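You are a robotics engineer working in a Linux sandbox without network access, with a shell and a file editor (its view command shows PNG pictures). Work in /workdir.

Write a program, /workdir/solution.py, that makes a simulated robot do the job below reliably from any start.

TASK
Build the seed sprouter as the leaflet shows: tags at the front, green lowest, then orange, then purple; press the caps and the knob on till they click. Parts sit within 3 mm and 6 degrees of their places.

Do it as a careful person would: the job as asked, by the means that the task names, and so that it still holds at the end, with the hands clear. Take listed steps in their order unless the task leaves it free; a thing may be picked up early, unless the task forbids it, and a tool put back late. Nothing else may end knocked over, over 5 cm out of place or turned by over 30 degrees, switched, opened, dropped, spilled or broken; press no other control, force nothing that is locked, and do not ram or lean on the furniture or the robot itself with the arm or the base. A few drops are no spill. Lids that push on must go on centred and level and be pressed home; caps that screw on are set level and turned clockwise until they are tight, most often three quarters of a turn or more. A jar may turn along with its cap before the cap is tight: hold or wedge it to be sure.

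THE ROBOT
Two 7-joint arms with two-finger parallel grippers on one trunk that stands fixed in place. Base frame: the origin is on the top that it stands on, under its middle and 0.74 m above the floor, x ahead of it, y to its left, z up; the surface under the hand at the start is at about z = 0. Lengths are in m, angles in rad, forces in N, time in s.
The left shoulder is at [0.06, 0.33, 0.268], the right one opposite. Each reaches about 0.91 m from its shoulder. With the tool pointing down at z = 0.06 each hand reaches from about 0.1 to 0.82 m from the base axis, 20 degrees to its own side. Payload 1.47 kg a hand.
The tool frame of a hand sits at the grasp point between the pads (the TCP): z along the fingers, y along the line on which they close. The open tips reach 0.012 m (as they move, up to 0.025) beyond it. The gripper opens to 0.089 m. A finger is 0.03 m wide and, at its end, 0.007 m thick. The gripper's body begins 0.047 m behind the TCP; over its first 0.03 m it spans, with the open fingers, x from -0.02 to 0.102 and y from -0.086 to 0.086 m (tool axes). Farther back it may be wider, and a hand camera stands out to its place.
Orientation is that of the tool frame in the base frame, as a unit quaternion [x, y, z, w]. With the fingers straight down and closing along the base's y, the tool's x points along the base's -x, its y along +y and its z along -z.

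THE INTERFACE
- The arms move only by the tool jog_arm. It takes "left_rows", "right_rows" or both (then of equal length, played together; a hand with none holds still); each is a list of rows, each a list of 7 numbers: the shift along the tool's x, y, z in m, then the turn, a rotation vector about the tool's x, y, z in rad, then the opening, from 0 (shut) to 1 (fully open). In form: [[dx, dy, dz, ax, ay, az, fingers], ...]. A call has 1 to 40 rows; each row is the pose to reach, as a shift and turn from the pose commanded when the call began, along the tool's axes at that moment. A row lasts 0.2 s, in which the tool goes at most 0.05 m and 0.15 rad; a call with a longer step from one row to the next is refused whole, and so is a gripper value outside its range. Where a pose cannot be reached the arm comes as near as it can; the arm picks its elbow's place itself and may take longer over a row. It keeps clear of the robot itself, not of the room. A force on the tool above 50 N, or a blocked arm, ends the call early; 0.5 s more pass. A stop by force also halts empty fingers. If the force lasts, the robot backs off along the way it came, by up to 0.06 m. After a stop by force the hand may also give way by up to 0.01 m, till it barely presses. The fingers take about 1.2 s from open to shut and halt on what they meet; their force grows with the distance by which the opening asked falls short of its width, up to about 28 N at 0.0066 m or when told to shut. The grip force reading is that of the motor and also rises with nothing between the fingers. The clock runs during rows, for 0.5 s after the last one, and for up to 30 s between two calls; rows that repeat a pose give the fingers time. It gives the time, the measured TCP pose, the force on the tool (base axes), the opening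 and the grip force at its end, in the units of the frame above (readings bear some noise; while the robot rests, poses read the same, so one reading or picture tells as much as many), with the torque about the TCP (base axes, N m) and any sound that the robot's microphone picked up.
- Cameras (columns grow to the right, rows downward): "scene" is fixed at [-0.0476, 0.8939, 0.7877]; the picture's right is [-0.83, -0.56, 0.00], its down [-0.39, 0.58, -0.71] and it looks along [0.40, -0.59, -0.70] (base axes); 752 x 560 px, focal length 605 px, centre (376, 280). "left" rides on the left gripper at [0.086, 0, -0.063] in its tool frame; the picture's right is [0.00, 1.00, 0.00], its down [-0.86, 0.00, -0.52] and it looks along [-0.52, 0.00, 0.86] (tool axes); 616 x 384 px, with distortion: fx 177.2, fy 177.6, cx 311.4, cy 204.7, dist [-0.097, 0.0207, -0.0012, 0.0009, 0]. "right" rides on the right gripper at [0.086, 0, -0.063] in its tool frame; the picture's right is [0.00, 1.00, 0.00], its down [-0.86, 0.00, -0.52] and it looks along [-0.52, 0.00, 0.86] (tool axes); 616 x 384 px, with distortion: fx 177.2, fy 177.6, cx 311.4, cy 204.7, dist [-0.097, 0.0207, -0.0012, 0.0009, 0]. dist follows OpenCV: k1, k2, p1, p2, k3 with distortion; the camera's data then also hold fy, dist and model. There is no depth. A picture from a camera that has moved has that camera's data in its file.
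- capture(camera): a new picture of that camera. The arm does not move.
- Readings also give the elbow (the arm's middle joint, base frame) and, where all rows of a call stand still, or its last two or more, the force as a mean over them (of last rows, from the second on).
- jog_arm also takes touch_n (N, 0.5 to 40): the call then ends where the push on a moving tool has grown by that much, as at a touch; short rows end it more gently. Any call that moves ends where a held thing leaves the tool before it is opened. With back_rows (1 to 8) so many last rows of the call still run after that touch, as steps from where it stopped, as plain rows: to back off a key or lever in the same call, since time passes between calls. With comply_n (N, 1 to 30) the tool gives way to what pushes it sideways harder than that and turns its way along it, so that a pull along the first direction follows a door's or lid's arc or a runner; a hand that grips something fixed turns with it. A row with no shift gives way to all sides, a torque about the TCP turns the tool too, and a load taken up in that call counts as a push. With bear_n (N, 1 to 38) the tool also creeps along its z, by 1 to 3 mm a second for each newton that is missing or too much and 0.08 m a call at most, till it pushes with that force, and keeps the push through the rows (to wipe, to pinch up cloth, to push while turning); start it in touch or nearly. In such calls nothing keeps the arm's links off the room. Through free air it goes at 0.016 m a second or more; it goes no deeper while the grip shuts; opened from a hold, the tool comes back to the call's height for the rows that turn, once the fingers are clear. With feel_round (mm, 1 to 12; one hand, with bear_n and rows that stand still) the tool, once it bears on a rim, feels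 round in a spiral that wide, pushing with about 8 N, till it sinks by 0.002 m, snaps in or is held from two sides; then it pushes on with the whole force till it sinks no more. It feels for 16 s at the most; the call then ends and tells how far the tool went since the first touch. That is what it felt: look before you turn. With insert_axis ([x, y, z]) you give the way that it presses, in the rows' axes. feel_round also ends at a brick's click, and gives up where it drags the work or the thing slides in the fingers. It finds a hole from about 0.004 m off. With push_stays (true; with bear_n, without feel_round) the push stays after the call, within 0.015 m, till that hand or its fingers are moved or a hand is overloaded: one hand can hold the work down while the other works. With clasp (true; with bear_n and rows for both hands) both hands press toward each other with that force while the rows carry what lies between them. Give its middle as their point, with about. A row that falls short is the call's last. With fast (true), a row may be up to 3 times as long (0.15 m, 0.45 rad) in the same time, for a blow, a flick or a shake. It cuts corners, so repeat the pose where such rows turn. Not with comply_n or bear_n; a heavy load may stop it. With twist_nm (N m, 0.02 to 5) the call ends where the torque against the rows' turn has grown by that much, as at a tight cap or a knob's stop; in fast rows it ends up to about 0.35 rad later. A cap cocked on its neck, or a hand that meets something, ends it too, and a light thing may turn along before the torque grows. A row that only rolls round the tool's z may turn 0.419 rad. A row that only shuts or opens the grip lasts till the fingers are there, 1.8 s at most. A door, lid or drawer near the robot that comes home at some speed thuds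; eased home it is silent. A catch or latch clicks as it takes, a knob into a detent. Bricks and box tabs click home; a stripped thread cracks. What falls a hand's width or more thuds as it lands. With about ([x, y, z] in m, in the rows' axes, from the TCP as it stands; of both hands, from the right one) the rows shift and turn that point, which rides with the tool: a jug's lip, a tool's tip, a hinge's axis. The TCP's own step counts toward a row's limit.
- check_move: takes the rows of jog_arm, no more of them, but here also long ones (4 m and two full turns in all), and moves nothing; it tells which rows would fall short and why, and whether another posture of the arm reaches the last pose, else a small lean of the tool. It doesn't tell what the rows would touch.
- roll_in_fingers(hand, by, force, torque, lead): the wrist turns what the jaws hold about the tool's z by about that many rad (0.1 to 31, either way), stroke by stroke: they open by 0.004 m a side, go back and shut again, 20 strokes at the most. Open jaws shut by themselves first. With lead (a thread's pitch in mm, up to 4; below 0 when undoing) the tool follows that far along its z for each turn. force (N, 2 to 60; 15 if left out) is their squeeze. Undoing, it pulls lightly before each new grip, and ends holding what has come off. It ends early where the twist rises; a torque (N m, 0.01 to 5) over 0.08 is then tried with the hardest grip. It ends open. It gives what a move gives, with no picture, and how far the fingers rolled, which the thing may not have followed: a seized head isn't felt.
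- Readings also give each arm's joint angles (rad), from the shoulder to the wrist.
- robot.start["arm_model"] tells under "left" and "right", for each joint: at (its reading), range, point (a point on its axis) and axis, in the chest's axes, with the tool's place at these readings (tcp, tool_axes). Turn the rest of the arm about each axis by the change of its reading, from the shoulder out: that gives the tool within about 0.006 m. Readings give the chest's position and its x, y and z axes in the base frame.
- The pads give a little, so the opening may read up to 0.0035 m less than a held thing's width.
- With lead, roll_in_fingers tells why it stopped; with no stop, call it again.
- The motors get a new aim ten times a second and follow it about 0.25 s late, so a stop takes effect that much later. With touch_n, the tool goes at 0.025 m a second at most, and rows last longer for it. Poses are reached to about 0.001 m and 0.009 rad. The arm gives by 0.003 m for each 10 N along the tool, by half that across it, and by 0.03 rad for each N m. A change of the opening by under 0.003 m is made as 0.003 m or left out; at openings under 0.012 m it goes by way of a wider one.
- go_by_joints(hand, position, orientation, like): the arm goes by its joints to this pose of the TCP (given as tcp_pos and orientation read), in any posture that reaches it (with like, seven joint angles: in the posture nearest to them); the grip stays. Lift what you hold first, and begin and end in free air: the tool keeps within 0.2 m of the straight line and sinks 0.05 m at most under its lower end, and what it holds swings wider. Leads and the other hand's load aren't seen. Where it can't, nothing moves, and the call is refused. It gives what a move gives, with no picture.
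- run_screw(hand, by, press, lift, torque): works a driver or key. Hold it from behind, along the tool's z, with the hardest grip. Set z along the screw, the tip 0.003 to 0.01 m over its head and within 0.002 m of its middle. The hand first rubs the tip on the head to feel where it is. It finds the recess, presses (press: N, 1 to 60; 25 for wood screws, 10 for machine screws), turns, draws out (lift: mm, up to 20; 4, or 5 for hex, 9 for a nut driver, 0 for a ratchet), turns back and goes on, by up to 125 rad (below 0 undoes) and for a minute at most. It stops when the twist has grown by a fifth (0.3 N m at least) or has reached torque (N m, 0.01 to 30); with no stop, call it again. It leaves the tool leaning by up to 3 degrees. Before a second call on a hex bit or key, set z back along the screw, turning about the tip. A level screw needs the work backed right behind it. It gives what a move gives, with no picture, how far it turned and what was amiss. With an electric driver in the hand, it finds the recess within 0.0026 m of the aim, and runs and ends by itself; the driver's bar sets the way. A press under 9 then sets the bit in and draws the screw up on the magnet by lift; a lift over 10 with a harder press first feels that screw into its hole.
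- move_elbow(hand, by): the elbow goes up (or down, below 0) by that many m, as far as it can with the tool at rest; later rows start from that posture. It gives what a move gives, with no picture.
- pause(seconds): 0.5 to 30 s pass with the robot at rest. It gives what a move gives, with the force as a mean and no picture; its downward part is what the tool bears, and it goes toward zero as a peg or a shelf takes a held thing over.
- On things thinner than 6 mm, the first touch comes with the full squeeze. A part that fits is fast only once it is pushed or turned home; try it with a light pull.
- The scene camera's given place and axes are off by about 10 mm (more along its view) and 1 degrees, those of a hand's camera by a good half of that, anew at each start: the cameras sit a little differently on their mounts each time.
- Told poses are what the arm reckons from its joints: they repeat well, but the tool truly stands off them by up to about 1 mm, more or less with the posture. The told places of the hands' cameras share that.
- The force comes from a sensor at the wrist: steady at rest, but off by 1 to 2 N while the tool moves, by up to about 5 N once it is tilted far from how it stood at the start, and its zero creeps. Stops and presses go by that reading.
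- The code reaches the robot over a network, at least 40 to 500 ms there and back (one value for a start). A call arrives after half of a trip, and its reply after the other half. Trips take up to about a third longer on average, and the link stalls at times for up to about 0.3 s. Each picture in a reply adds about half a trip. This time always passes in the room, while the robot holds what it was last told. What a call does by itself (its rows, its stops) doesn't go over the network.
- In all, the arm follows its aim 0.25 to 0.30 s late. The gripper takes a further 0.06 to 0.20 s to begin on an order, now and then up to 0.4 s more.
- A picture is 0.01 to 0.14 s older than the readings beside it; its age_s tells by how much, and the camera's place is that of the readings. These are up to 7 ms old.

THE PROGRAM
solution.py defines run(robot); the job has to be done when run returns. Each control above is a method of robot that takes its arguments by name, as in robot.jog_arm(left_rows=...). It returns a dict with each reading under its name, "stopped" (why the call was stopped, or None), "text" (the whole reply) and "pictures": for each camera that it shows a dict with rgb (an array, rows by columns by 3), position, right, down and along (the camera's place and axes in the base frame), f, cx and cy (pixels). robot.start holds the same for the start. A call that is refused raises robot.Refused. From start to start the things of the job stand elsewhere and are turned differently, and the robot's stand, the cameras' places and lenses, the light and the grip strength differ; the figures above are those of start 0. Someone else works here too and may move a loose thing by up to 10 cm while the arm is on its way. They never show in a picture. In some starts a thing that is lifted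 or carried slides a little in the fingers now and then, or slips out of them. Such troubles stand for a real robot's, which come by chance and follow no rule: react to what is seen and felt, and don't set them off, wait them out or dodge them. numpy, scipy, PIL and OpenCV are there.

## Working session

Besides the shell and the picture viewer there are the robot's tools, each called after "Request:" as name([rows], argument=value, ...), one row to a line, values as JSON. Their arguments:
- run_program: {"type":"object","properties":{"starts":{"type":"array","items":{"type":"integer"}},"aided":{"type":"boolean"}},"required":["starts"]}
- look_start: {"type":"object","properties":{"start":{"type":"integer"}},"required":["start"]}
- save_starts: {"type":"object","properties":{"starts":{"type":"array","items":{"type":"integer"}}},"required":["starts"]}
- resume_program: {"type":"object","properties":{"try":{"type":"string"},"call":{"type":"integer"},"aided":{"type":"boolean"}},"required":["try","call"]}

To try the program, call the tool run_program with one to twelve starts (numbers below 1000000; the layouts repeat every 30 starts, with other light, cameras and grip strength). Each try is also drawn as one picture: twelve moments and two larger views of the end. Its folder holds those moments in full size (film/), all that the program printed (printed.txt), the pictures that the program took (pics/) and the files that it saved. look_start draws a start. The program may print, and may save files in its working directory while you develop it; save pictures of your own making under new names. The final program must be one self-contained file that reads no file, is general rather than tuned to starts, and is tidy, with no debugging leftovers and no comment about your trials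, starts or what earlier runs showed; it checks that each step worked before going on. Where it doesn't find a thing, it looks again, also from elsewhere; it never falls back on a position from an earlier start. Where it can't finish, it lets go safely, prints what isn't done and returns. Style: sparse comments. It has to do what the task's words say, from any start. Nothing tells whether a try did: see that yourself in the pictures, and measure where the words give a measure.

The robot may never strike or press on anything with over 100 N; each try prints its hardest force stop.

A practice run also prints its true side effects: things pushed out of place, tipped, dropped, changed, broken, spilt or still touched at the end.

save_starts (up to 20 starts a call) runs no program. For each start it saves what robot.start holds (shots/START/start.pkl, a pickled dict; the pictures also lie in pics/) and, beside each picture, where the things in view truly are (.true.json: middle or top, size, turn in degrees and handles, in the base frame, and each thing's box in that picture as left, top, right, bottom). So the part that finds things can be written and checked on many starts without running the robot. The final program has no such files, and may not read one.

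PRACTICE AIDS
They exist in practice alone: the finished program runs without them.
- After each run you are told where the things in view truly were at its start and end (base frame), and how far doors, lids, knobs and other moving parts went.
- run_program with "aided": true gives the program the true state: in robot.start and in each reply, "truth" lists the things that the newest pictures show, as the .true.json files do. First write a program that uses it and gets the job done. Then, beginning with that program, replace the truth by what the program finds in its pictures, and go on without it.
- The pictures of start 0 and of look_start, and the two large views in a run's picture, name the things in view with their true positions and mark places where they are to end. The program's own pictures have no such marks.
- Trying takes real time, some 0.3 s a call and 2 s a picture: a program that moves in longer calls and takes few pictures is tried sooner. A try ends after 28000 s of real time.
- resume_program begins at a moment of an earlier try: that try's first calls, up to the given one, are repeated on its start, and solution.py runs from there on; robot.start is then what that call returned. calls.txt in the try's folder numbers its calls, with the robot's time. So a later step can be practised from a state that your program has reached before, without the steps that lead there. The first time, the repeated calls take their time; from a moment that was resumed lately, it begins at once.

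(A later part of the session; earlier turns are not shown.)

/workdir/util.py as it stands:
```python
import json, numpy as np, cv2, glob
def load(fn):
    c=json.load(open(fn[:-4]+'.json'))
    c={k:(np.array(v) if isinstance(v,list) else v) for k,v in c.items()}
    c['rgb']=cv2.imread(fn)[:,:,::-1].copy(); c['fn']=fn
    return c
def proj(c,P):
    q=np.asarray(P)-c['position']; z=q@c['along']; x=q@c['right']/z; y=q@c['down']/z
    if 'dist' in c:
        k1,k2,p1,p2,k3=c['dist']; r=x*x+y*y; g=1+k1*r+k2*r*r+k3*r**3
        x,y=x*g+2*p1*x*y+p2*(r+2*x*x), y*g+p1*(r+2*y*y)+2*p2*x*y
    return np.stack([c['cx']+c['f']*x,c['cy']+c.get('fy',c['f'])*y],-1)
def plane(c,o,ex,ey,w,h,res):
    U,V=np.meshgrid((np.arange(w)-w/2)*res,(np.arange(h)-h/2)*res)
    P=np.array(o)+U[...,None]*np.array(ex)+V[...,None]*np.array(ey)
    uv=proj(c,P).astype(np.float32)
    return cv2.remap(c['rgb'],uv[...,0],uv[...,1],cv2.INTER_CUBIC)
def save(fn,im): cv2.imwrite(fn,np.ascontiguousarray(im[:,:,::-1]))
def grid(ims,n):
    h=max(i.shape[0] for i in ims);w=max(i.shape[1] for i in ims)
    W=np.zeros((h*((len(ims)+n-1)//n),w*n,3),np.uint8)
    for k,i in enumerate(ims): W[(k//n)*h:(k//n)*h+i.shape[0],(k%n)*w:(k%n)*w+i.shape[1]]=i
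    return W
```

```bash
cd /workdir && cat src/00_geom.py src/10_models.py src/30_arm.py
```

```text
"""Builds the three-storey seed sprouter. Poses are 4 x 4 matrices in the base frame."""
from collections import namedtuple
from contextlib import suppress
from functools import lru_cache
from itertools import product

import cv2
import numpy as np
from scipy.spatial.transform import Rotation

MM = 0.001
PI = np.pi
DEG = PI / 180
EX, EY, EZ = np.eye(3)
inv = np.linalg.inv
norm = np.linalg.norm


def wrap(angle, period=2 * PI):
    return (angle + period / 2) % period - period / 2


def shift(x=0.0, y=0.0, z=0.0):
    T = np.eye(4)
    T[:3, 3] = x, y, z
    return T


def turn(vector):
    T = np.eye(4)
    T[:3, :3] = cv2.Rodrigues(np.asarray(vector, float))[0]
    return T


def turn_about(point, vector):
    return shift(*point) @ turn(vector) @ shift(*-point)


def twist(v):
    return shift(*v[:3]) @ turn(v[3:6])


def untwist(T):
    return np.r_[T[:3, 3], Rotation.from_matrix(T[:3, :3]).as_rotvec()]


def flat(x, y, z, yaw):
    return shift(x, y, z) @ turn(EZ * yaw)


def yaw_of(T):
    return np.arctan2(T[1, 0], T[0, 0])


def apply(T, points):
    return np.asarray(points) @ T[:3, :3].T + T[:3, 3]


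def raised(T, height):
    return shift(z=height) @ T


def gap(A, B):
    v = untwist(inv(A) @ B)
    return norm(v[:3]), norm(v[3:])


def box(x0, x1, y0, y1, z0, z1):
    """Corners of a box whose bounds are given in mm."""
    return np.array([[x, y, z] for x in (x0, x1) for y in (y0, y1) for z in (z0, z1)]) * MM


def slab(half, z0, z1):
    return box(-half, half, -half, half, z0, z1)


def cylinder(radius, z0, z1, x=0.0, y=0.0):
    a = np.arange(32) * PI / 16
    return np.vstack([np.c_[x + radius * np.cos(a), y + radius * np.sin(a), np.full(32, z)]
                      for z in (z0, z1)]) * MM


# Colour changes met when crossing an edge from outside to inside.
PALE = np.array([-0.3, 0.3, 1.0])
MINT = np.array([-1.0, 0.8, 0.4])
GREEN = np.array([-1.0, 1.0, 0.0])
RED = np.array([0.5, -1.0, 0.0])
PURPLE = np.array([0.0, -1.0, 1.0])
ORANGE = np.array([0.8, 0.0, -1.2])
DARK = np.full(3, -1 / 3)


def dots(xs, ys, zs):
    return np.array([[x, y, z] for x in xs for y in ys for z in zs]) * MM


def quartered(points):
    return [apply(turn(EZ * k * PI / 2), points) for k in range(4)]


def squares(halves, z):
    return np.vstack([side for h in halves
                      for side in quartered(dots(np.linspace(-h, h, h // 3 + 2)[1:], [h], [z]))])


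def circles(radii, z, x=0.0, y=0.0):
    return np.vstack([cylinder(r, z, z, x, y)[:32:2] for r in radii])


class Kind:
    """Shape of a part; the origin is under its middle and its front faces -y.

    solids are boxes that fill it. bodies are convex pieces seen by their silhouette and marks
    flat figures on upward faces. paint tells which colour is seen where. front is the feature
    that shows which way it faces: its colour, points on it, points beside it and its normal.
    blank is where a plate lacks its colour. folds is the symmetry about z.
    """

    def __init__(self, name, solids, bodies=(), paint=(), marks=(), front=None, blank=None,
                 folds=1):
        self.name, self.bodies, self.marks = name, list(bodies), list(marks)
        self.paint, self.front, self.blank, self.folds = list(paint), front, blank, folds
        self.middles = np.array([s.mean(0) for s in solids])
        self.halves = np.array([np.ptp(s, axis=0) / 2 for s in solids])
        self.corners = np.vstack(solids)
        self.height = self.corners[:, 2].max()
        self.radius = norm(self.corners[:, :2], axis=1).max()
        self.points = np.vstack([
            dots(*[np.linspace(a, b, int((b - a) / 20) + 2) for a, b in zip(s[0] / MM, s[-1] / MM)])
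            for s in solids])


def walls(inner, outer, z0, z1):
    return [wall for a, b in ((inner, outer), (-outer, -inner))
            for wall in (box(a, b, -outer, outer, z0, z1), box(-outer, outer, a, b, z0, z1))]


def plate_kind(name, half, height, colour, contrast, blank):
    plate = box(-half, half, -1.5, 1.5, 0, height)
    paint = [(colour, dots(range(2 - half, half - 1, 3), [0], [height - 3]))]
    return Kind(name, [plate], [(plate, contrast)], paint, blank=blank, folds=2)


def round_kind(name, radius, height, colour, contrast):
    body = np.vstack([cylinder(radius, 1, height - 1), cylinder(radius - 1, 0, height)])
    paint = [(colour, cylinder(radius * 0.6, 3, height - 3)[::4])]
    return Kind(name, [slab(radius, 0, height)], [(body, contrast)], paint, folds=24)


BASIN = Kind("basin", [slab(72, 0, 10), *walls(55, 64, 10, 46)],
             [(slab(64, 10, 46), GREEN), (slab(71.7, 1, 9.5), GREEN)],
             [("teal", squares([48, 55, 62], 28)), ("wood", squares([75, 81, 87], 28))],
             front=("pale", dots(range(-30, 31, 6), [-64], [20, 32]),
                    dots([-50, -43, 43, 50], [-64], [20, 32]), 0.5 * EZ - EY))
HOLDER = box(-20.5, 20.5, -83, -73.2, 8, 21)
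TRAY = Kind("tray",
            [slab(53, 0, 4), *walls(55, 58, 6, 42), HOLDER,
             box(-20.5, 20.5, -75, -56, 8, 11), box(22, 30, 22, 30, 6, 21)],
            [(np.vstack([slab(58, 6, 42), slab(53, 0, 0)]), MINT), (HOLDER, PALE)],
            [("pale", squares([30, 46, 51, 56], 8)), ("pale", squares([46, 51, 56], 40)),
             ("wood", squares([63, 68, 73], 24))],
            marks=[(box(-17.4, 17.4, -79.8, -76.2, 21, 21), DARK)],
            front=("pale", dots(range(-18, 19, 6), [-81.4, -74.7], [21]),
                   dots([-34, -28, 28, 34], [-81.4, -74.7], [21]), EZ))
SIEVE = Kind("sieve", [slab(51, 0, 6), box(-1.5, 1.5, -49, 49, 6, 28)], [(slab(51, 4.5, 6), PALE)],
             [("white", squares([15, 35, 42, 48], 6)), ("wood", squares([55, 60, 65], 6))],
             marks=[(cylinder(8.5, 6, 6, 26, 26), DARK)],
             front=("wood", circles([2, 4], 4, 26, 26), circles([13], 6, 26, 26), EZ))
LID = Kind("lid", [slab(58, 0, 10), slab(5, 10, 25)], [(slab(58, 6, 10), GREEN)],
           [("green", squares([15, 30, 48, 54], 9)), ("wood", squares([62, 67, 72], 9))],
           marks=[(bar, DARK) for y in (37, 43)
                  for bar in quartered(box(-20, 20, y - 1, y + 1, 10.2, 10.2))], folds=4)
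DIVIDER = plate_kind("divider", 49, 22, "green", GREEN, dots([-1, 0, 1], [0], range(2, 9)))
TAGS = [plate_kind(colour + " tag", 17, 26, colour, contrast,
                   dots(range(-12, 13), [0], range(16, 22)))
        for colour, contrast in (("green", GREEN), ("orange", ORANGE), ("purple", PURPLE))]
CAP = round_kind("cap", 7.3, 24, "red", RED)
KNOB = round_kind("knob", 12, 24, "white", PALE)
ROUND = CAP, KNOB
PLATES = DIVIDER, *TAGS
LARGE = TRAY, SIEVE, LID
SLOTS = (40, -40, 0)
# The rack's solid goes on into the table, so that depth in it counts from its top.
RACK = Kind("rack", [box(-113, 63.5, -55, 55, -13, 13)],
            paint=[("wood", dots(range(-110, 61, 10), [-60, -20, 20, 60], [19]))])
SPROUTER = Kind("sprouter", [box(-60, 60, -83, 60, 0, 165)])
LEAN = turn(-EX * 30 * DEG)
LEAFLET = Kind("leaflet", [box(-212, 212, 15 * k, 175, 26 * k, 26 * k + 28) for k in range(10)],
               [(apply(LEAN, box(-210, 210, 0, 0, 3, 297)), PALE)],
               [("white", apply(LEAN, dots(range(-204, 205, 8), [0], [10, 60]))),
                ("wood", dots(range(-204, 205, 8), [-8, -16], [0])),
                ("wood", dots([-222, -232, 222, 232], range(0, 50, 8), [0]))])


class Thing:
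    """A part in the room; base is the thing that carries it, or itself."""

    def __init__(self, kind, pose, fallen=False):
        self.kind, self.pose, self.base = kind, pose, self
        self.fallen, self.astray, self.checked = fallen, False, False
        self.failed, self.guesses, self.setbacks = [], [], 0

    @property
    def middle(self):
        return apply(self.pose, EZ * self.kind.height / 2)


class Boxes:
    """The solids of some things, for distance and line-of-sight queries."""

    def __init__(self, things):
        frames = [inv(t.pose @ shift(*m)) for t in things for m in t.kind.middles]
        self.frames = np.array(frames).reshape(-1, 4, 4)
        self.halves = np.array([h for t in things for h in t.kind.halves]).reshape(-1, 1, 3)

    def local(self, points):
        return points @ self.frames[:, :3, :3].transpose(0, 2, 1) + self.frames[:, None, :3, 3]

    def distance(self, points):
        d = abs(self.local(points)) - self.halves
        return (norm(np.maximum(d, 0), axis=2) + np.minimum(d.max(2), 0)).min(0, initial=1.0)

    def floor(self, points):
        """Height of the highest broad solid under or over each point."""
        over = (abs(self.local(points)) < self.halves + 2 * MM)[..., :2].all(2)
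        tops = inv(self.frames)[:, 2, 3:] + self.halves[..., 2]
        return (tops * over * (self.halves[..., :2].min(2) > 0.03)).max(0, initial=0.0)

    def hide(self, eye, points, grow):
        start = self.local(eye[None])
        way = self.local(points) - start + 1e-12
        halves = np.maximum(self.halves + grow, 1e-5)
        a, b = (-halves - start) / way, (halves - start) / way
        enter, leave = np.minimum(a, b).max(2), np.maximum(a, b).min(2)
        return ((enter < leave) & (leave > 0) & (enter < 1)).any(0)


UPPER_ARM = np.array([0.0525, 0, 0.293])
FOREARM = np.array([-0.0775, 0, 0.3425])
WRIST_TO_TCP = np.array([-0.076, 0, 0.2468])
HALF_TURN = np.diag([-1.0, -1.0, 1.0])
LOWEST = np.array([-2.6, -1.9, -1.6, 0.55, -1.9, 0.12, -2.95])
HIGHEST = np.array([2.6, 1.9, 1.6, 3.05, 1.9, 2.6, 2.95])
DOWN = turn(EX * PI)
TIP = 0.025
COLUMN = 0.062
FULL_OPENING = 0.0888
POLE = Thing(Kind("pole", [box(-150, 52, -52, 52, 0, 70), box(-150, 72, -32, 32, 60, 103),
                           box(-150, 20, -30, 30, 103, 900)]), np.eye(4))


class Trouble(Exception):
    """A step did not go as planned."""


class Blocked(Trouble):
    """An arm cannot get to where it should."""


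class Lost(Trouble):
    """A thing cannot be found."""


def about_z(a):
    c, s, o = np.cos(a), np.sin(a), np.zeros_like(a)
    return np.stack([c, -s, o, s, c, o, o, o, o + 1], -1).reshape(np.shape(a) + (3, 3))


def about_y(a):
    c, s, o = np.cos(a), np.sin(a), np.zeros_like(a)
    return np.stack([c, o, s, o, o + 1, o, -s, o, c], -1).reshape(np.shape(a) + (3, 3))


@lru_cache(64)
def hand_balls(opening):
    """Spheres (x, y, z, radius) that fill the gripper, in the tool frame."""
    w = opening / MM / 2
    half = [(x, w + 3.5, z, 3.5) for x in (-11.5, -4, 4, 11.5) for z in (21.5, 15, 9)]
    half += [(x, w + 6, z, 6) for x in (-9, 0, 9) for z in (3, -5, -13)]
    half += [(x, w + 9, -22, 10) for x in (-8, 8)]
    half += [(0, 22 + w, -38, 16), (0, 40 + 0.65 * w, -56, 18)]
    half += [(x, 26, z, 25) for x in (-15, 15) for z in (-74, -110, -145)]
    half += [(-48, 14, z, 16) for z in (-110, -132)]
    balls = half + [(x, -y, z, r) for x, y, z, r in half] + [(60, 0, -98, 12), (88, 0, -72, 20)]
    return np.array(balls) * MM


def moved(T, balls):
    return np.c_[apply(T, balls[:, :3]), balls[:, 3]]


def ball_gap(A, B):
    return (norm(A[:, None, :3] - B[None, :, :3], axis=2) - A[:, None, 3] - B[None, :, 3]).min()


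def path(stops, step, swing=0.13):
    """Poses from the first stop through the others, at most that far apart."""
    poses = []
    for A, B in zip(stops, stops[1:]):
        v = untwist(inv(A) @ B)
        n = int(max(norm(v[:3]) / step, norm(v[3:]) / swing)) + 1
        poses += [A @ twist(v * k / n) for k in range(1, n + 1)]
    return poses


def backed(T, distance):
    """A tool pose drawn back as nearly upward as the gap between its fingers allows."""
    up = EZ - T[:3, 1] * T[2, 1]
    return shift(*up * distance / norm(up)) @ T


class Arm:
    def __init__(self, robot, side):
        self.robot, self.side = robot, side
        model = robot.start["arm_model"][side]
        self.shoulder = np.add(robot.start["chest position"], model["point"][0])
        self.outward = np.sign(self.shoulder[1])
        self.signs = np.where(np.arange(7) % 2, 1, np.sign(model["axis"][0][2]))
        self.column = np.array([[*self.shoulder[:2], z, COLUMN] for z in np.arange(0, 0.3, 0.04)])
        self.stand = np.vstack([self.column, [*self.shoulder, 0.115]])
        self.gains = white_balance(robot.start["pictures"][side]["rgb"])
        self.mount, self.clicked = np.zeros(6), False
        self.held = self.hold = self.first_hold = None
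        self.read(robot.start)
        self.aim, self.opening = self.pose, self.width

    def read(self, reply):
        self.q = np.array(reply[self.side + "_joint angles"])
        self.pose = self.forward(self.q)[0]
        self.pose[:3, 3] = reply[self.side + "_tcp_pos"]
        self.width = reply[self.side + "_gripper_width"]
        self.force = np.array(reply[self.side + "_wrist_force"])
        if self.held:
            self.held.pose = self.pose @ self.hold

    def forward(self, q):
        """The tool pose, and spheres around the links from the shoulder out."""
        q = q * self.signs
        upper = about_z(q[0]) @ about_y(q[1]) @ about_z(q[2])
        fore = upper @ about_y(q[3])
        hand = fore @ about_z(q[4]) @ about_y(q[5])
        elbow = self.shoulder + upper @ UPPER_ARM
        wrist = elbow + fore @ FOREARM
        T = shift(*(wrist + hand @ WRIST_TO_TCP))
        T[:3, :3] = hand @ about_z(q[6]) @ HALF_TURN
        balls = [[*(self.shoulder + upper[:, 2] * z), 0.085] for z in (0, 0.1, 0.2)]
        balls += [[*elbow, 0.115], [*(wrist - fore[:, 2] * 0.27), 0.09]]
        balls += [[*(wrist - fore[:, 2] * z), 0.075] for z in (0.18, 0.09, 0)]
        balls += [[*(T[:3, 3] - T[:3, 2] * z), 0.055] for z in (0.26, 0.19)]
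        return T, np.array(balls)

    def posture(self, T):
        """The most relaxed joint angles for a tool pose and their cost, or None."""
        q7 = np.linspace(LOWEST[6], HIGHEST[6], 237)
        hand = T[:3, :3] @ HALF_TURN @ about_z(-q7)
        v = (self.shoulder - T[:3, 3]) @ hand + WRIST_TO_TCP
        a, b = norm(UPPER_ARM), norm(FOREARM)
        straight = np.arctan2(*UPPER_ARM[::2]) - np.arctan2(*FOREARM[::2])
        found = []
        with np.errstate(invalid="ignore"):
            q4 = straight + np.arccos(((v * v).sum(1) - a * a - b * b) / (2 * a * b))
            u = -FOREARM - about_y(-q4) @ UPPER_ARM
            bend = np.arccos(u[:, 2] / np.hypot(v[:, 0], v[:, 2]))
            for way in (1, -1):
                q6 = wrap(np.arctan2(-v[:, 0], v[:, 2]) + way * bend)
                w = np.einsum("nij,nj->ni", about_y(q6), v)
                q5 = wrap(np.arctan2(0, u[:, 0]) - np.arctan2(w[:, 1], w[:, 0]))
                R = hand @ about_y(-q6) @ about_z(-q5) @ about_y(-q4)
                for s in (1, -1):
                    found.append(np.c_[np.arctan2(s * R[:, 1, 2], s * R[:, 0, 2]),
                                       s * np.arccos(R[:, 2, 2]),
                                       np.arctan2(s * R[:, 2, 1], -s * R[:, 2, 0]), q4, q5, q6, q7])
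        Q = np.vstack(found)
        # With the upper arm upright, joints 1 and 3 share an axis.
        share = Q[:, 2] * (abs(Q[:, 1]) < 0.06)
        Q[:, 0], Q[:, 2] = wrap(Q[:, 0] + share), Q[:, 2] - share
        Q[:, 1] *= np.cos(share)
        Q = Q[((Q >= LOWEST) & (Q <= HIGHEST)).all(1)]
        if not len(Q):
            return None
        cost = (0.5 * Q[:, 2] ** 2 + 8 * (np.sin(Q[:, 1]) * np.sin(Q[:, 2])) ** 2
                + 0.15 * Q[:, 4] ** 2 + 2 * np.maximum(abs(Q[:, 6]) - 2.2, 0) ** 2
                + 3 * np.maximum(1.1 - Q[:, 3], 0) ** 2 + 10 * np.maximum(Q[:, 3] - 2.8, 0) ** 2
                + 8 * np.maximum(0.45 - Q[:, 5], 0) ** 2)
        return Q[cost.argmin()] * self.signs, cost.min()

    @property
    def load(self):
        return apply(self.hold, self.held.kind.points) if self.held else None

    def hand(self, T, opening=None):
        return moved(T, hand_balls(max(self.width, self.opening) if opening is None else opening))

    def balls(self, q):
        T, links = self.forward(q)
        return np.vstack([links, self.hand(T)])

    def jog(self, poses, **options):
        """Play tool poses as rows, keeping track of the pose that is commanded."""
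        for first in range(0, len(poses), 40):
            part = poses[first:first + 40]
            fingers = min(self.opening / FULL_OPENING, 1.0)
            rows = [untwist(inv(self.aim) @ T).tolist() + [float(fingers)] for T in part]
            try:
                reply = self.robot.jog_arm(**{self.side + "_rows": rows}, **options)
            except self.robot.Refused as refusal:
                raise Blocked("the %s arm fell behind" % self.side) from refusal
            self.read(reply)
            self.clicked |= any(row.startswith("heard") and ("snap" in row or "click" in row)
                                for row in reply["text"].splitlines())
            if reply["stopped"]:
                way = path([self.aim, *part], 0.3 * MM, 0.01)
                self.aim = min(way, key=lambda T: np.dot(gap(T, self.pose), (1, 0.1)))
            else:
                self.aim = part[-1]
            error = untwist(inv(self.aim) @ self.pose)
            if norm(self.force) < 3 and not reply["stopped"]:
                astray = norm(error[:3]) > 1.5 * MM or norm(error[3:]) > 0.015
                self.aim = self.aim @ twist(error * (1 if astray else 0.2))
            if self.held and (self.width < 1.2 * MM or "left the tool" in reply["text"]):
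                thing, self.held = self.held, None
                thing.astray = True
                raise Trouble("the %s left the fingers" % thing.kind.name)
            if reply["stopped"]:
                break
        return reply

    def follow(self, poses):
        reply = self.jog(poses)
        distance, angle = gap(self.pose, poses[-1])
        if reply["stopped"] or distance > 6 * MM or angle > 0.04:
            self.aim = self.pose
            raise Blocked("the %s arm did not arrive (%s)" % (self.side, reply["stopped"]))

    def move(self, *stops, step=0.04):
        self.follow(path([self.aim, *stops], step))

    def feel(self, T, force, step=2 * MM):
        """Go slowly toward T until the push has grown by force."""
        return self.jog(path([self.aim, T], step), touch_n=force)

    def press(self, limit, travel):
        """Push down a little harder each time until something clicks, then ease off."""
        lowest, zero = self.aim[2, 3] - travel, self.force[2]
        for _ in range(20):
            if self.clicked or self.force[2] - zero > limit or self.pose[2, 3] < lowest:
                break
            if self.jog([raised(self.aim, -1.5 * MM)] * 2)["stopped"]:
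                break
            self.note("press", self.force, (self.pose[2, 3] - lowest) / MM)
        self.jog([raised(self.aim, self.pose[2, 3] - self.aim[2, 3])])

    def grip(self, opening):
        self.opening = opening
        return self.jog([self.aim])
```

```bash
cd /workdir && cat src/60_planning.py; cat t156.py; cat s.sh rg.sh; cat ed.py
```

```text
def both_ways(*spots):
    return [(x, y, yaw + half) for x, y, yaw in spots for half in (0, 180)]


Grip = namedtuple("Grip", "width slack depth spots")
Plan = namedtuple("Plan", "cost arm hold width goal")
NO_PLAN = Plan(np.inf, None, None, None, None)
ALL_ROUND = [(0, 0, yaw) for yaw in range(0, 360, 30)]
GRIPS = {TRAY: Grip(3, 19, 22, both_ways((0, 56.3, 0), (56.5, 0, 90), (-56.5, 0, 90))),
         SIEVE: Grip(3, 19, 18, both_ways((0, 0, 90), (0, -24, 90), (0, 24, 90))),
         DIVIDER: Grip(3, 13, 13.5, [(20, 0, 0), (-20, 0, 180)]),
         LID: Grip(10, 18, 13, ALL_ROUND),
         KNOB: Grip(24, 14, 17, ALL_ROUND),
         CAP: Grip(14.6, 11, 14, ALL_ROUND),
         **{tag: Grip(3, 13, 14, both_ways((0, 0, 0))) for tag in TAGS}}
TILTS = np.radians([0, 20, -20, 35, -35, 42, -42, 52, -52])
RELEASE = 7 * MM
HANDOVER = 28 * MM
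MEETING = shift(0.36, 0, 0.22)
DEAD_END = 12


def upright(pose):
    return pose[2, 2] > 0.6


def leaning(pose):
    return pose[2, 2] < 0.9999


def pinch(frame, tilt):
    """Tool pose with the fingertips at a frame's origin; a tilted finger uses its lower corner."""
    return frame @ DOWN @ turn(EY * tilt) @ shift(6.6 * MM * np.sign(tilt), 0, -TIP)


def grasps(kind, pose):
    """Tool poses that take a part, each with the width between the fingers and a price."""
    grip = GRIPS[kind]
    if upright(pose):
        tilts, rises = TILTS[:7 if kind in ROUND else 5], (0, 5) if leaning(pose) else (0,)
        for rise, tilt, (x, y, yaw) in product(rises, tilts, grip.spots):
            z = kind.height - (grip.depth - rise - 7.3 * abs(np.sin(tilt))) * MM
            price = rise / 2 + 4 * abs(tilt) + (0.5 + 2 * abs(tilt)) * (kind is SIEVE and y != 0)
            yield pinch(pose @ flat(x * MM, y * MM, z, yaw * DEG), tilt), grip.width * MM, price
        return
    half_width, half_depth, half_height = kind.halves[0]
    # This slanted grasp serves a part both lying and standing.
    frame = flat(0, 15 * MM - half_height, max(half_depth, 6.4 * MM), -PI / 2)
    slanted = inv(lying(kind)) @ pinch(frame, 58 * DEG)
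    on_its_head = upright(reversed_pose(kind, pose))
    if 2 * half_width < FULL_OPENING:
        for T in alike(kind, reversed_pose(kind, pose)) if on_its_head else [pose]:
            yield T @ slanted, 2 * half_width, 0
    if on_its_head:
        return
    aside = HANDOVER if kind is DIVIDER else min(half_width + 1.7 * MM, 15 * MM)
    variants = [(tilt, 0) for tilt in TILTS] + [(0, aside), (0, -aside)]
    offsets = [(0, 0), (4 * MM, 0), (-4 * MM, 0)] + [(0, 0.17), (0, -0.17)] * (kind in ROUND)
    for (y, skew), (tilt, x), quarter in product(offsets, variants, range(4)):
        width = 2 * (half_width if quarter % 2 else half_height) + 8 * MM * abs(skew)
        z = max(half_depth - 5 * MM, 0.7 * MM) + 6.8 * MM * abs(np.sin(tilt))
        frame = pose @ inv(lying(kind)) @ flat(0, 0, z, quarter * PI / 2 + skew) @ shift(x, y)
        price = 2 * abs(tilt) + 200 * abs(y) + 8 * abs(skew)
        if kind in ROUND:
            price += 60 * abs(x) + 1 - quarter % 2
        if width < FULL_OPENING:
            yield pinch(frame, tilt), width, price


class Planner(Finder):
    """Chooses the arm, the grasp and, where one grasp will not do, a place to set a part down."""

    def effort(self, arm, T, opening, boxes):
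        """The price of working at a tool pose and of rising from it."""
        if T[2, 2] > -0.45:
            return np.inf
        found = []
        for P in (raised(T, rise) for rise in (0, 0.03, 0.06)):
            found.append(arm.posture(P))
            if not found[-1] or self.clearance(arm, found[-1][0], boxes, P, opening) < 0.3 * MM:
                return np.inf
        postures, costs = zip(*found)
        hand, links = arm.hand(T, FULL_OPENING), arm.forward(postures[0])[1][3:]
        room = (boxes.distance(links[:, :3]) - links[:, 3]).min()
        gaps = (ball_gap(hand, arm.column),
                ball_gap(np.vstack([hand, arm.balls(postures[-1])]), self.other(arm).stand))
        crowding = sum(max(0.1 - g, 0) + 20 * max(0.03 - g, 0) for g in gaps)
        crossing = max(-T[1, 3] * arm.outward, 0)
        return max(costs) + 8 * crowding + 1.5 * crossing + 50 * max(0.035 - room, 0)

    def opening(self, arm, T, kind, width):
        return width + GRIPS[kind].slack * MM if self.escape(arm, T) is None else FULL_OPENING

    def takes(self, thing, pose, extra=(), enough=np.inf):
        """Ways to take the thing at pose, cheapest first."""
        boxes = self.obstacles(thing)
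        points = apply(pose, thing.kind.points)
        touching = [t for t in self.things if Boxes([t]).distance(points).min() < 4 * MM]
        around = self.obstacles(*self.group(thing), *touching, extra=extra)
        found = []
        for (T, width, price), arm in product(grasps(thing.kind, pose), self.arms):
            opening = self.opening(arm, T, thing.kind, width)
            hand = arm.hand(T, opening)
            room = (around.distance(hand[:, :3]) - hand[:, 3]).min()
            if room > 4 * MM and len(found) < enough:
                cost = price + 50 * max(0.02 - room, 0) + self.effort(arm, T, opening, boxes)
                beside = (boxes.distance(hand[:, :3] + 5 * MM * EZ) - hand[:, 3]).min()
                cost += 400 * max(5 * MM - beside, 0)
                cost += sum(0.3 + (gap(T, tried)[1] < 0.4) for a, tried in thing.failed if a is arm)
                if cost < np.inf:
                    found.append(Plan(cost, arm, inv(T) @ pose, width, None))
        return sorted(found, key=lambda plan: plan.cost)

    def direct(self, thing, takes, goals):
        boxes, best = self.obstacles(thing), NO_PLAN
        for take, goal in product(takes, goals):
            if take.cost < best.cost - 0.1:
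                tool = goal @ inv(take.hold)
                cost = take.cost + self.effort(take.arm, tool, take.width + RELEASE, boxes)
                if cost < best.cost:
                    best = take._replace(cost=cost, goal=goal)
        return best

    def free_spots(self, thing):
        """Empty places on the table, those that are roomy and handy for both arms first."""
        spots = dots(range(200, 701, 25), range(-600, 601, 25), [0])
        edge = np.array([self.on_table(spot) for spot in spots])
        reach = np.array([norm((spots - arm.shoulder)[:, :2], axis=1) for arm in self.arms])
        room = np.min([self.obstacles(thing).distance(spots), edge - 0.04], 0) - thing.kind.radius
        room = np.minimum(room, reach.min(0) - 0.21)
        merit = room.clip(max=0.08) - 0.1 * reach.max(0) - 0.2 * (reach.min(0) - 0.5).clip(0)
        chosen = []
        for k in np.argsort(-merit):
            if room[k] > 0.015 and all(norm(spots[k] - spot) > 0.07 for spot in chosen):
                chosen.append(spots[k])
        return chosen[:16]

    def detour(self, thing, takes, attitude, goals):
        """A plan to set the thing down in that attitude, where it can be taken on to goals.

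        Without goals, it is to be stood up on the same spot afterwards.
        """
        best, grown = NO_PLAN, [Thing(SPROUTER, self.basin.pose)]
        for rank, spot in enumerate(self.free_spots(thing)):
            poses = [flat(*spot, k * PI / 6) @ attitude for k in range(12)]
            for pose in poses[:1] if thing.kind in ROUND and upright(attitude) else poses:
                first = self.direct(thing, takes[:8], alike(thing.kind, pose))
                if first.cost < best.cost:
                    second = self.direct(thing, self.takes(thing, pose, grown, 12),
                                         goals or alike(thing.kind, shift(*spot)))
                    cost = first.cost + min(second.cost, DEAD_END)
                    best = first._replace(cost=cost) if cost < best.cost else best
            if takes and best.cost < takes[0].cost + 0.8 + 0.2 * rank:
                break
        return best

    def meeting(self, thing, takes):
        """A plan to hold a lying plate out by one end, its top toward the other hand."""
        plans = [self.direct(thing, [take],
                             alike(thing.kind, MEETING @ turn(EX * take.arm.outward * PI / 4)))
                 for take in takes if abs(take.hold[0, 3]) > 0.9 * HANDOVER]
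        return min(plans, key=lambda plan: plan.cost, default=NO_PLAN)

    def dragging(self, thing):
        """A plan to slide a lying part under the shut fingertips to where it can be taken."""
        boxes, points = self.obstacles(thing), apply(thing.pose, thing.kind.points)
        top = thing.middle + thing.kind.halves[0, 1] * EZ
        least = min(boxes.distance(points).min(), 0) - MM
        ways = [about_z(k * PI / 6)[0] * length for k in range(12) for length in (0.025, 0.05)]
        ways.sort(key=lambda v: 0.3 * norm(v) - boxes.distance(points + v).clip(0, 0.04).mean())
        for way in ways:
            goal = shift(*way) @ thing.pose
            if (all(boxes.distance(points + way * k / 5).min() > least for k in range(6))
                    and self.on_table(top + way) > 0.02 and self.takes(thing, goal, enough=1)):
                break
        else:
            return NO_PLAN
        best = NO_PLAN
        for tilt, yaw, arm in product(TILTS, np.arange(12) * PI / 6, self.arms):
            corner = shift(*6.8 * MM * np.sign(tilt) * np.array([np.cos(tilt), 0, np.sin(tilt)]))
            T = pinch(flat(*top, yaw_of(thing.pose) + yaw) @ corner, tilt)
            cost = 4 * abs(tilt) + sum(self.effort(arm, P, 0, boxes) for P in (T, shift(*way) @ T))
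            if cost < best.cost:
                best = Plan(cost, arm, inv(T) @ thing.pose, 0, goal)
        return best

    def plan(self, thing, seat, aside=False):
        """The next transfer of a thing toward its seat, and whether it ends there."""
        kind, takes, goals = thing.kind, self.takes(thing, thing.pose), alike(thing.kind, seat)
        if upright(thing.pose):
            plan = NO_PLAN if aside or leaning(thing.pose) else self.direct(thing, takes, goals)
            if plan.cost < np.inf:
                return plan, True
            plan = self.detour(thing, takes, np.eye(4), goals)
        else:
            if kind is DIVIDER:
                plan = self.meeting(thing, takes)
            else:
                slanted = [take for take in takes if take.hold[2, 2] < -0.8]
                plan = self.detour(thing, slanted, np.eye(4), goals)
            if plan.cost > 3:
                turned = self.detour(thing, takes, lying(kind), None)
                plan = turned if turned.cost < plan.cost - 1.5 else plan
            if plan.cost == np.inf:
                plan = self.dragging(thing)
        if plan.cost == np.inf:
            raise Blocked("no way to take the " + kind.name)
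        return plan, False
from thold import *
np.set_printoptions(precision=2)
S=runlog('042_start156');ims=[];i2=[];i3=[]
for s in [s for s in S if 257<=s['n']<=263]:
    W,sh=state(s);g=W.group(W.basin);scene=W.rest(g)
    tr=[Thing(t.kind,t.pose) for t in W.shown_by(W.basin)]
    sup=adjust([tr],[sh],scene,(7,4,2,2))
    print(s['n'],sh.arm.gains,sup,[(e[0],round(coverage([sh],Boxes(scene),*e),2)) for e in paint_of(tr)])
    ims.append(crop(sh,W.basin.middle,110,2,str(s['n']),im=draw(sh,tr+[sh.arm.held])))
    i2.append(crop(sh,W.basin.middle,110,2,im=cv2.imread(s['f'])[:,:,::-1]))
    i3.append(crop(sh,W.basin.middle,110,2,im=np.dstack([sh.colours['wood'],sh.colours['white'],sh.colours['pale']])*255))
sheet(ims+i2+i3,4)
#!/bin/bash
grep -l leant runs/$1*/log.txt; python3 sm.py $1 | sed -E 's/\[#[0-9]+ TAP [-0-9.]+\]//g;s/<[0-9]+N>//g;s/ cap\*[LR]( |$)/ /g;s/ cap\*[LR]( |$)/ /g;:a;s/ (tra|sie|gre|ora|pur|div|lid|cap|kno)[LR](:[234])?( |$)/ /;ta' | cut -c1-1500
#!/bin/bash
echo "== $2"; ./lg.sh $1 $2 | awk -F'[# ]' -v a=$3 -v b=$4 '$2>=a && $2<=b' | grep -v "${5:-TOUCH}" | sed -E 's/^#[0-9]+ t[0-9]+ short ([-0-9.]+) (\[[^]]*\]).*/S\1\2/;s/^#[0-9]+ t[0-9]+ press (.*)/SP\1/;s/ t[0-9]+ / /;s/\.0([],])/\1/g' | cut -c1-190 | awk '/^S/{printf "%s ",$0;next}{print}'
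def sub(p,*pairs):
    p='/workdir/'+p;s=open(p).read()
    for a,b in zip(pairs[::2],pairs[1::2]):
        if isinstance(a,tuple):
            i=s.index(a[0]);j=s.index(a[1],i) if a[1] else len(s);s=s[:i]+b+s[j:]
        else:
            assert s.count(a)==1,(p,a,s.count(a));s=s.replace(a,b)
    open(p,'w').write(s)
```

```bash
cd /workdir && ls runs | tail -20 && python3 t156.py && cat thold.py fake.py | head -120
```

```text
038_start152
038_start153
038_start154
038_start155
039_start156
039_start157
039_start158
039_start159
039_start160
039_start161
039_start162
039_start163
039_start164
039_start165
039_start166
039_start167
040_start163
041_start163
042_start156
042_start165
257 [1.   1.03 1.06] [np.float64(0.43356643356643354)] [('pale', np.float64(0.47)), ('wood', np.float64(0.38))]
259 [1.   1.03 1.06] [np.float64(0.7966101694915254)] [('pale', np.float64(0.74)), ('wood', np.float64(0.41))]
261 [1.   1.03 1.06] [np.float64(0.6854838709677419)] [('pale', np.float64(0.66)), ('wood', np.float64(0.38))]
263 [1.   1.03 1.06] [np.float64(0.8823529411764706)] [('pale', np.float64(0.71)), ('wood', np.float64(0.37))]
from fake import *
np.set_printoptions(precision=1)
NM={'green tag':'mung','orange tag':'lentil','purple tag':'radish','sieve':'seed sieve','lid':'sprouter lid'}
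def true_of(s,t,r=.04):
    c=[x for x in s['truth'] or [] if NM.get(t.kind.name,t.kind.name) in x['name']]
    c=sorted([x for x in c if norm(x['centre']-mid(t))<r],key=lambda x:norm(x['centre']-mid(t)))
    return c[0] if c else None
def mid(t): return apply(t.pose,(t.kind.corners.min(0)+t.kind.corners.max(0))/2)
def first_holds(runs):
  for r in runs:
    prev=None
    for s in runlog(r):
        if s['held'] is not None and prev is None: yield r,s
        prev=s['held']
def allruns(*p): return sorted(d.split('/')[-1] for q in p for d in glob.glob('/workdir/runs/%s*'%q))
if __name__=='__main__':
  N=0;U=0
  for r,s in first_holds(allruns(*sys.argv[1:])):
    n,p,b=s['things'][s['held']];t=Thing(KINDS[n],p);x=true_of(s,t,.025);N+=1;U+=x is None
    if x:
        d=s['arms'][s['side']=='right'][1][:3,:3].T@(x['centre']-mid(t))*1e3
        if norm(d)>2.6 or x['tilt']>2: print(r,s['n'],n,d,x['tilt'])
  print(N,U)
from util import *
import pickle,time,sys
exec(''.join(open(f).read() for f in sorted(glob.glob('/workdir/src/*.py'))))
np.set_printoptions(precision=4,suppress=True,linewidth=170)
class Fake:
    class Refused(Exception): pass
    def __init__(s,n,d=None):
        s.start=pickle.load(open(f'/workdir/shots/{n%30}/start.pkl','rb'))
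        if d:
            for side in ('left','right'): s.start['pictures'][side]['rgb']=cv2.imread(d+'/pics/000_%s.png'%side)[:,:,::-1].copy()
def truth(s):
    T={}
    for f in glob.glob(f'/workdir/shots/{s%30}/pics/*.true.json'):
        for t in json.load(open(f))['things']:
            t['pose']=flat(*t['centre'],t['yaw']*DEG)
            if 'tray' in t['name']: t['pose']=t['pose']@shift(y=.0125)
            T[(t['name'],tuple(t['centre']))]=t
    return list(T.values())
def mkshots(W,S):
    out=[]
    for side,pic,st in S:
        for a,(q,p,w) in zip(W.arms,st): a.q,a.pose,a.width=q,p,w;a.aim=p;a.opening=w
        a=W.arms[side=='right'];o=W.other(a)
        out.append(Shot(pic,a,np.vstack([a.forward(a.q)[1],o.balls(o.q),a.column,o.column])))
    return out
def draw(shot,things,z=1,r=2):
    im=cv2.resize((shot.image*(.6+.4*shot.free[...,None])).astype(np.uint8),None,fx=z,fy=z,interpolation=cv2.INTER_CUBIC)
    for t in things:
        e=shot.edges(t,Boxes([x for x in things if x.base is t.base and len(x.kind.bodies+x.kind.marks)>1]),Boxes([o for o in things if o is not t]),r)
        if e:
            for u,o in zip(shot.project(e[0]),e[2]): cv2.circle(im,tuple(int(round((b+.5)*z-.5)) for b in u),0 if z<2 else 1,(0,0,255) if abs(o)<1 else (255,0,255),-1)
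    return im
KINDS={k.name:k for k in KIT+TAGS+[DIVIDER]}
def runlog(d):
    d=glob.glob('/workdir/runs/'+d+'*')[0] if 'start' not in d else '/workdir/runs/'+d
    S=pickle.load(open(d+'/shots.pkl','rb'))
    fs=sorted(glob.glob(d+'/pics/*_[lr]*.png'),key=lambda f:(int(f.split('/')[-1].split('_')[0]),f))
    for s,f in zip(S,fs): s['d']=d;s['f']=f
    return S
def state(s,mounts=None):
    W=Builder(Fake(int(s['d'].split('start')[-1]),s['d']));W.note=print
    for a,m in zip(W.arms,mounts or s['mounts']): a.mount=m
    pic=dict(s['pic']);pic['rgb']=cv2.imread(s['f'])[:,:,::-1].copy()
    W.things=[Thing(KINDS[n],p) for n,p,b in s['things']]
    for t,(n,p,b) in zip(W.things,s['things']):
        if b!=n: t.base=next(x for x in W.things if x.kind.name==b)
    sh=mkshots(W,[(s['side'],pic,s['arms'])])[0]
    if s['held'] is not None: sh.arm.held=W.things[s['held']];sh.arm.hold=inv(sh.arm.pose)@sh.arm.held.pose
    W.table=s.get('table') if s.get('table') is not None else np.float32([[0,-.6],[.75,-.6],[.75,.7],[0,.7]])[:,None]
    return W,sh
def at(S,n): return [s for s in S if s['n']<=n][-1]
def crop(sh,p,r=24,z=4,txt='',im=None,g=1):
    u=sh.project(p);im=sh.image if im is None else im
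    c=cv2.getRectSubPix(np.uint8(255*(np.clip(im,0,255)/255)**g),(2*r,2*r),(float(u[0]),float(u[1])));c=cv2.resize(c,None,fx=z,fy=z,interpolation=cv2.INTER_CUBIC)
    cv2.putText(c,txt,(2,12),0,.42,(0,0,255),1);return c
def sheet(ims,n,f='v/a.png'):
    ims=ims+[ims[0]*0]*(-len(ims)%n)
    cv2.imwrite('/workdir/'+f,np.vstack([np.hstack(ims[i:i+n]) for i in range(0,len(ims),n)])[:,:,::-1])
def events(run,word):
    import re
    return [(int(l.split()[0][1:]),l) for l in open('/workdir/runs/%s/log.txt'%run) if l[0]=='#' and re.search(word,l)]
```

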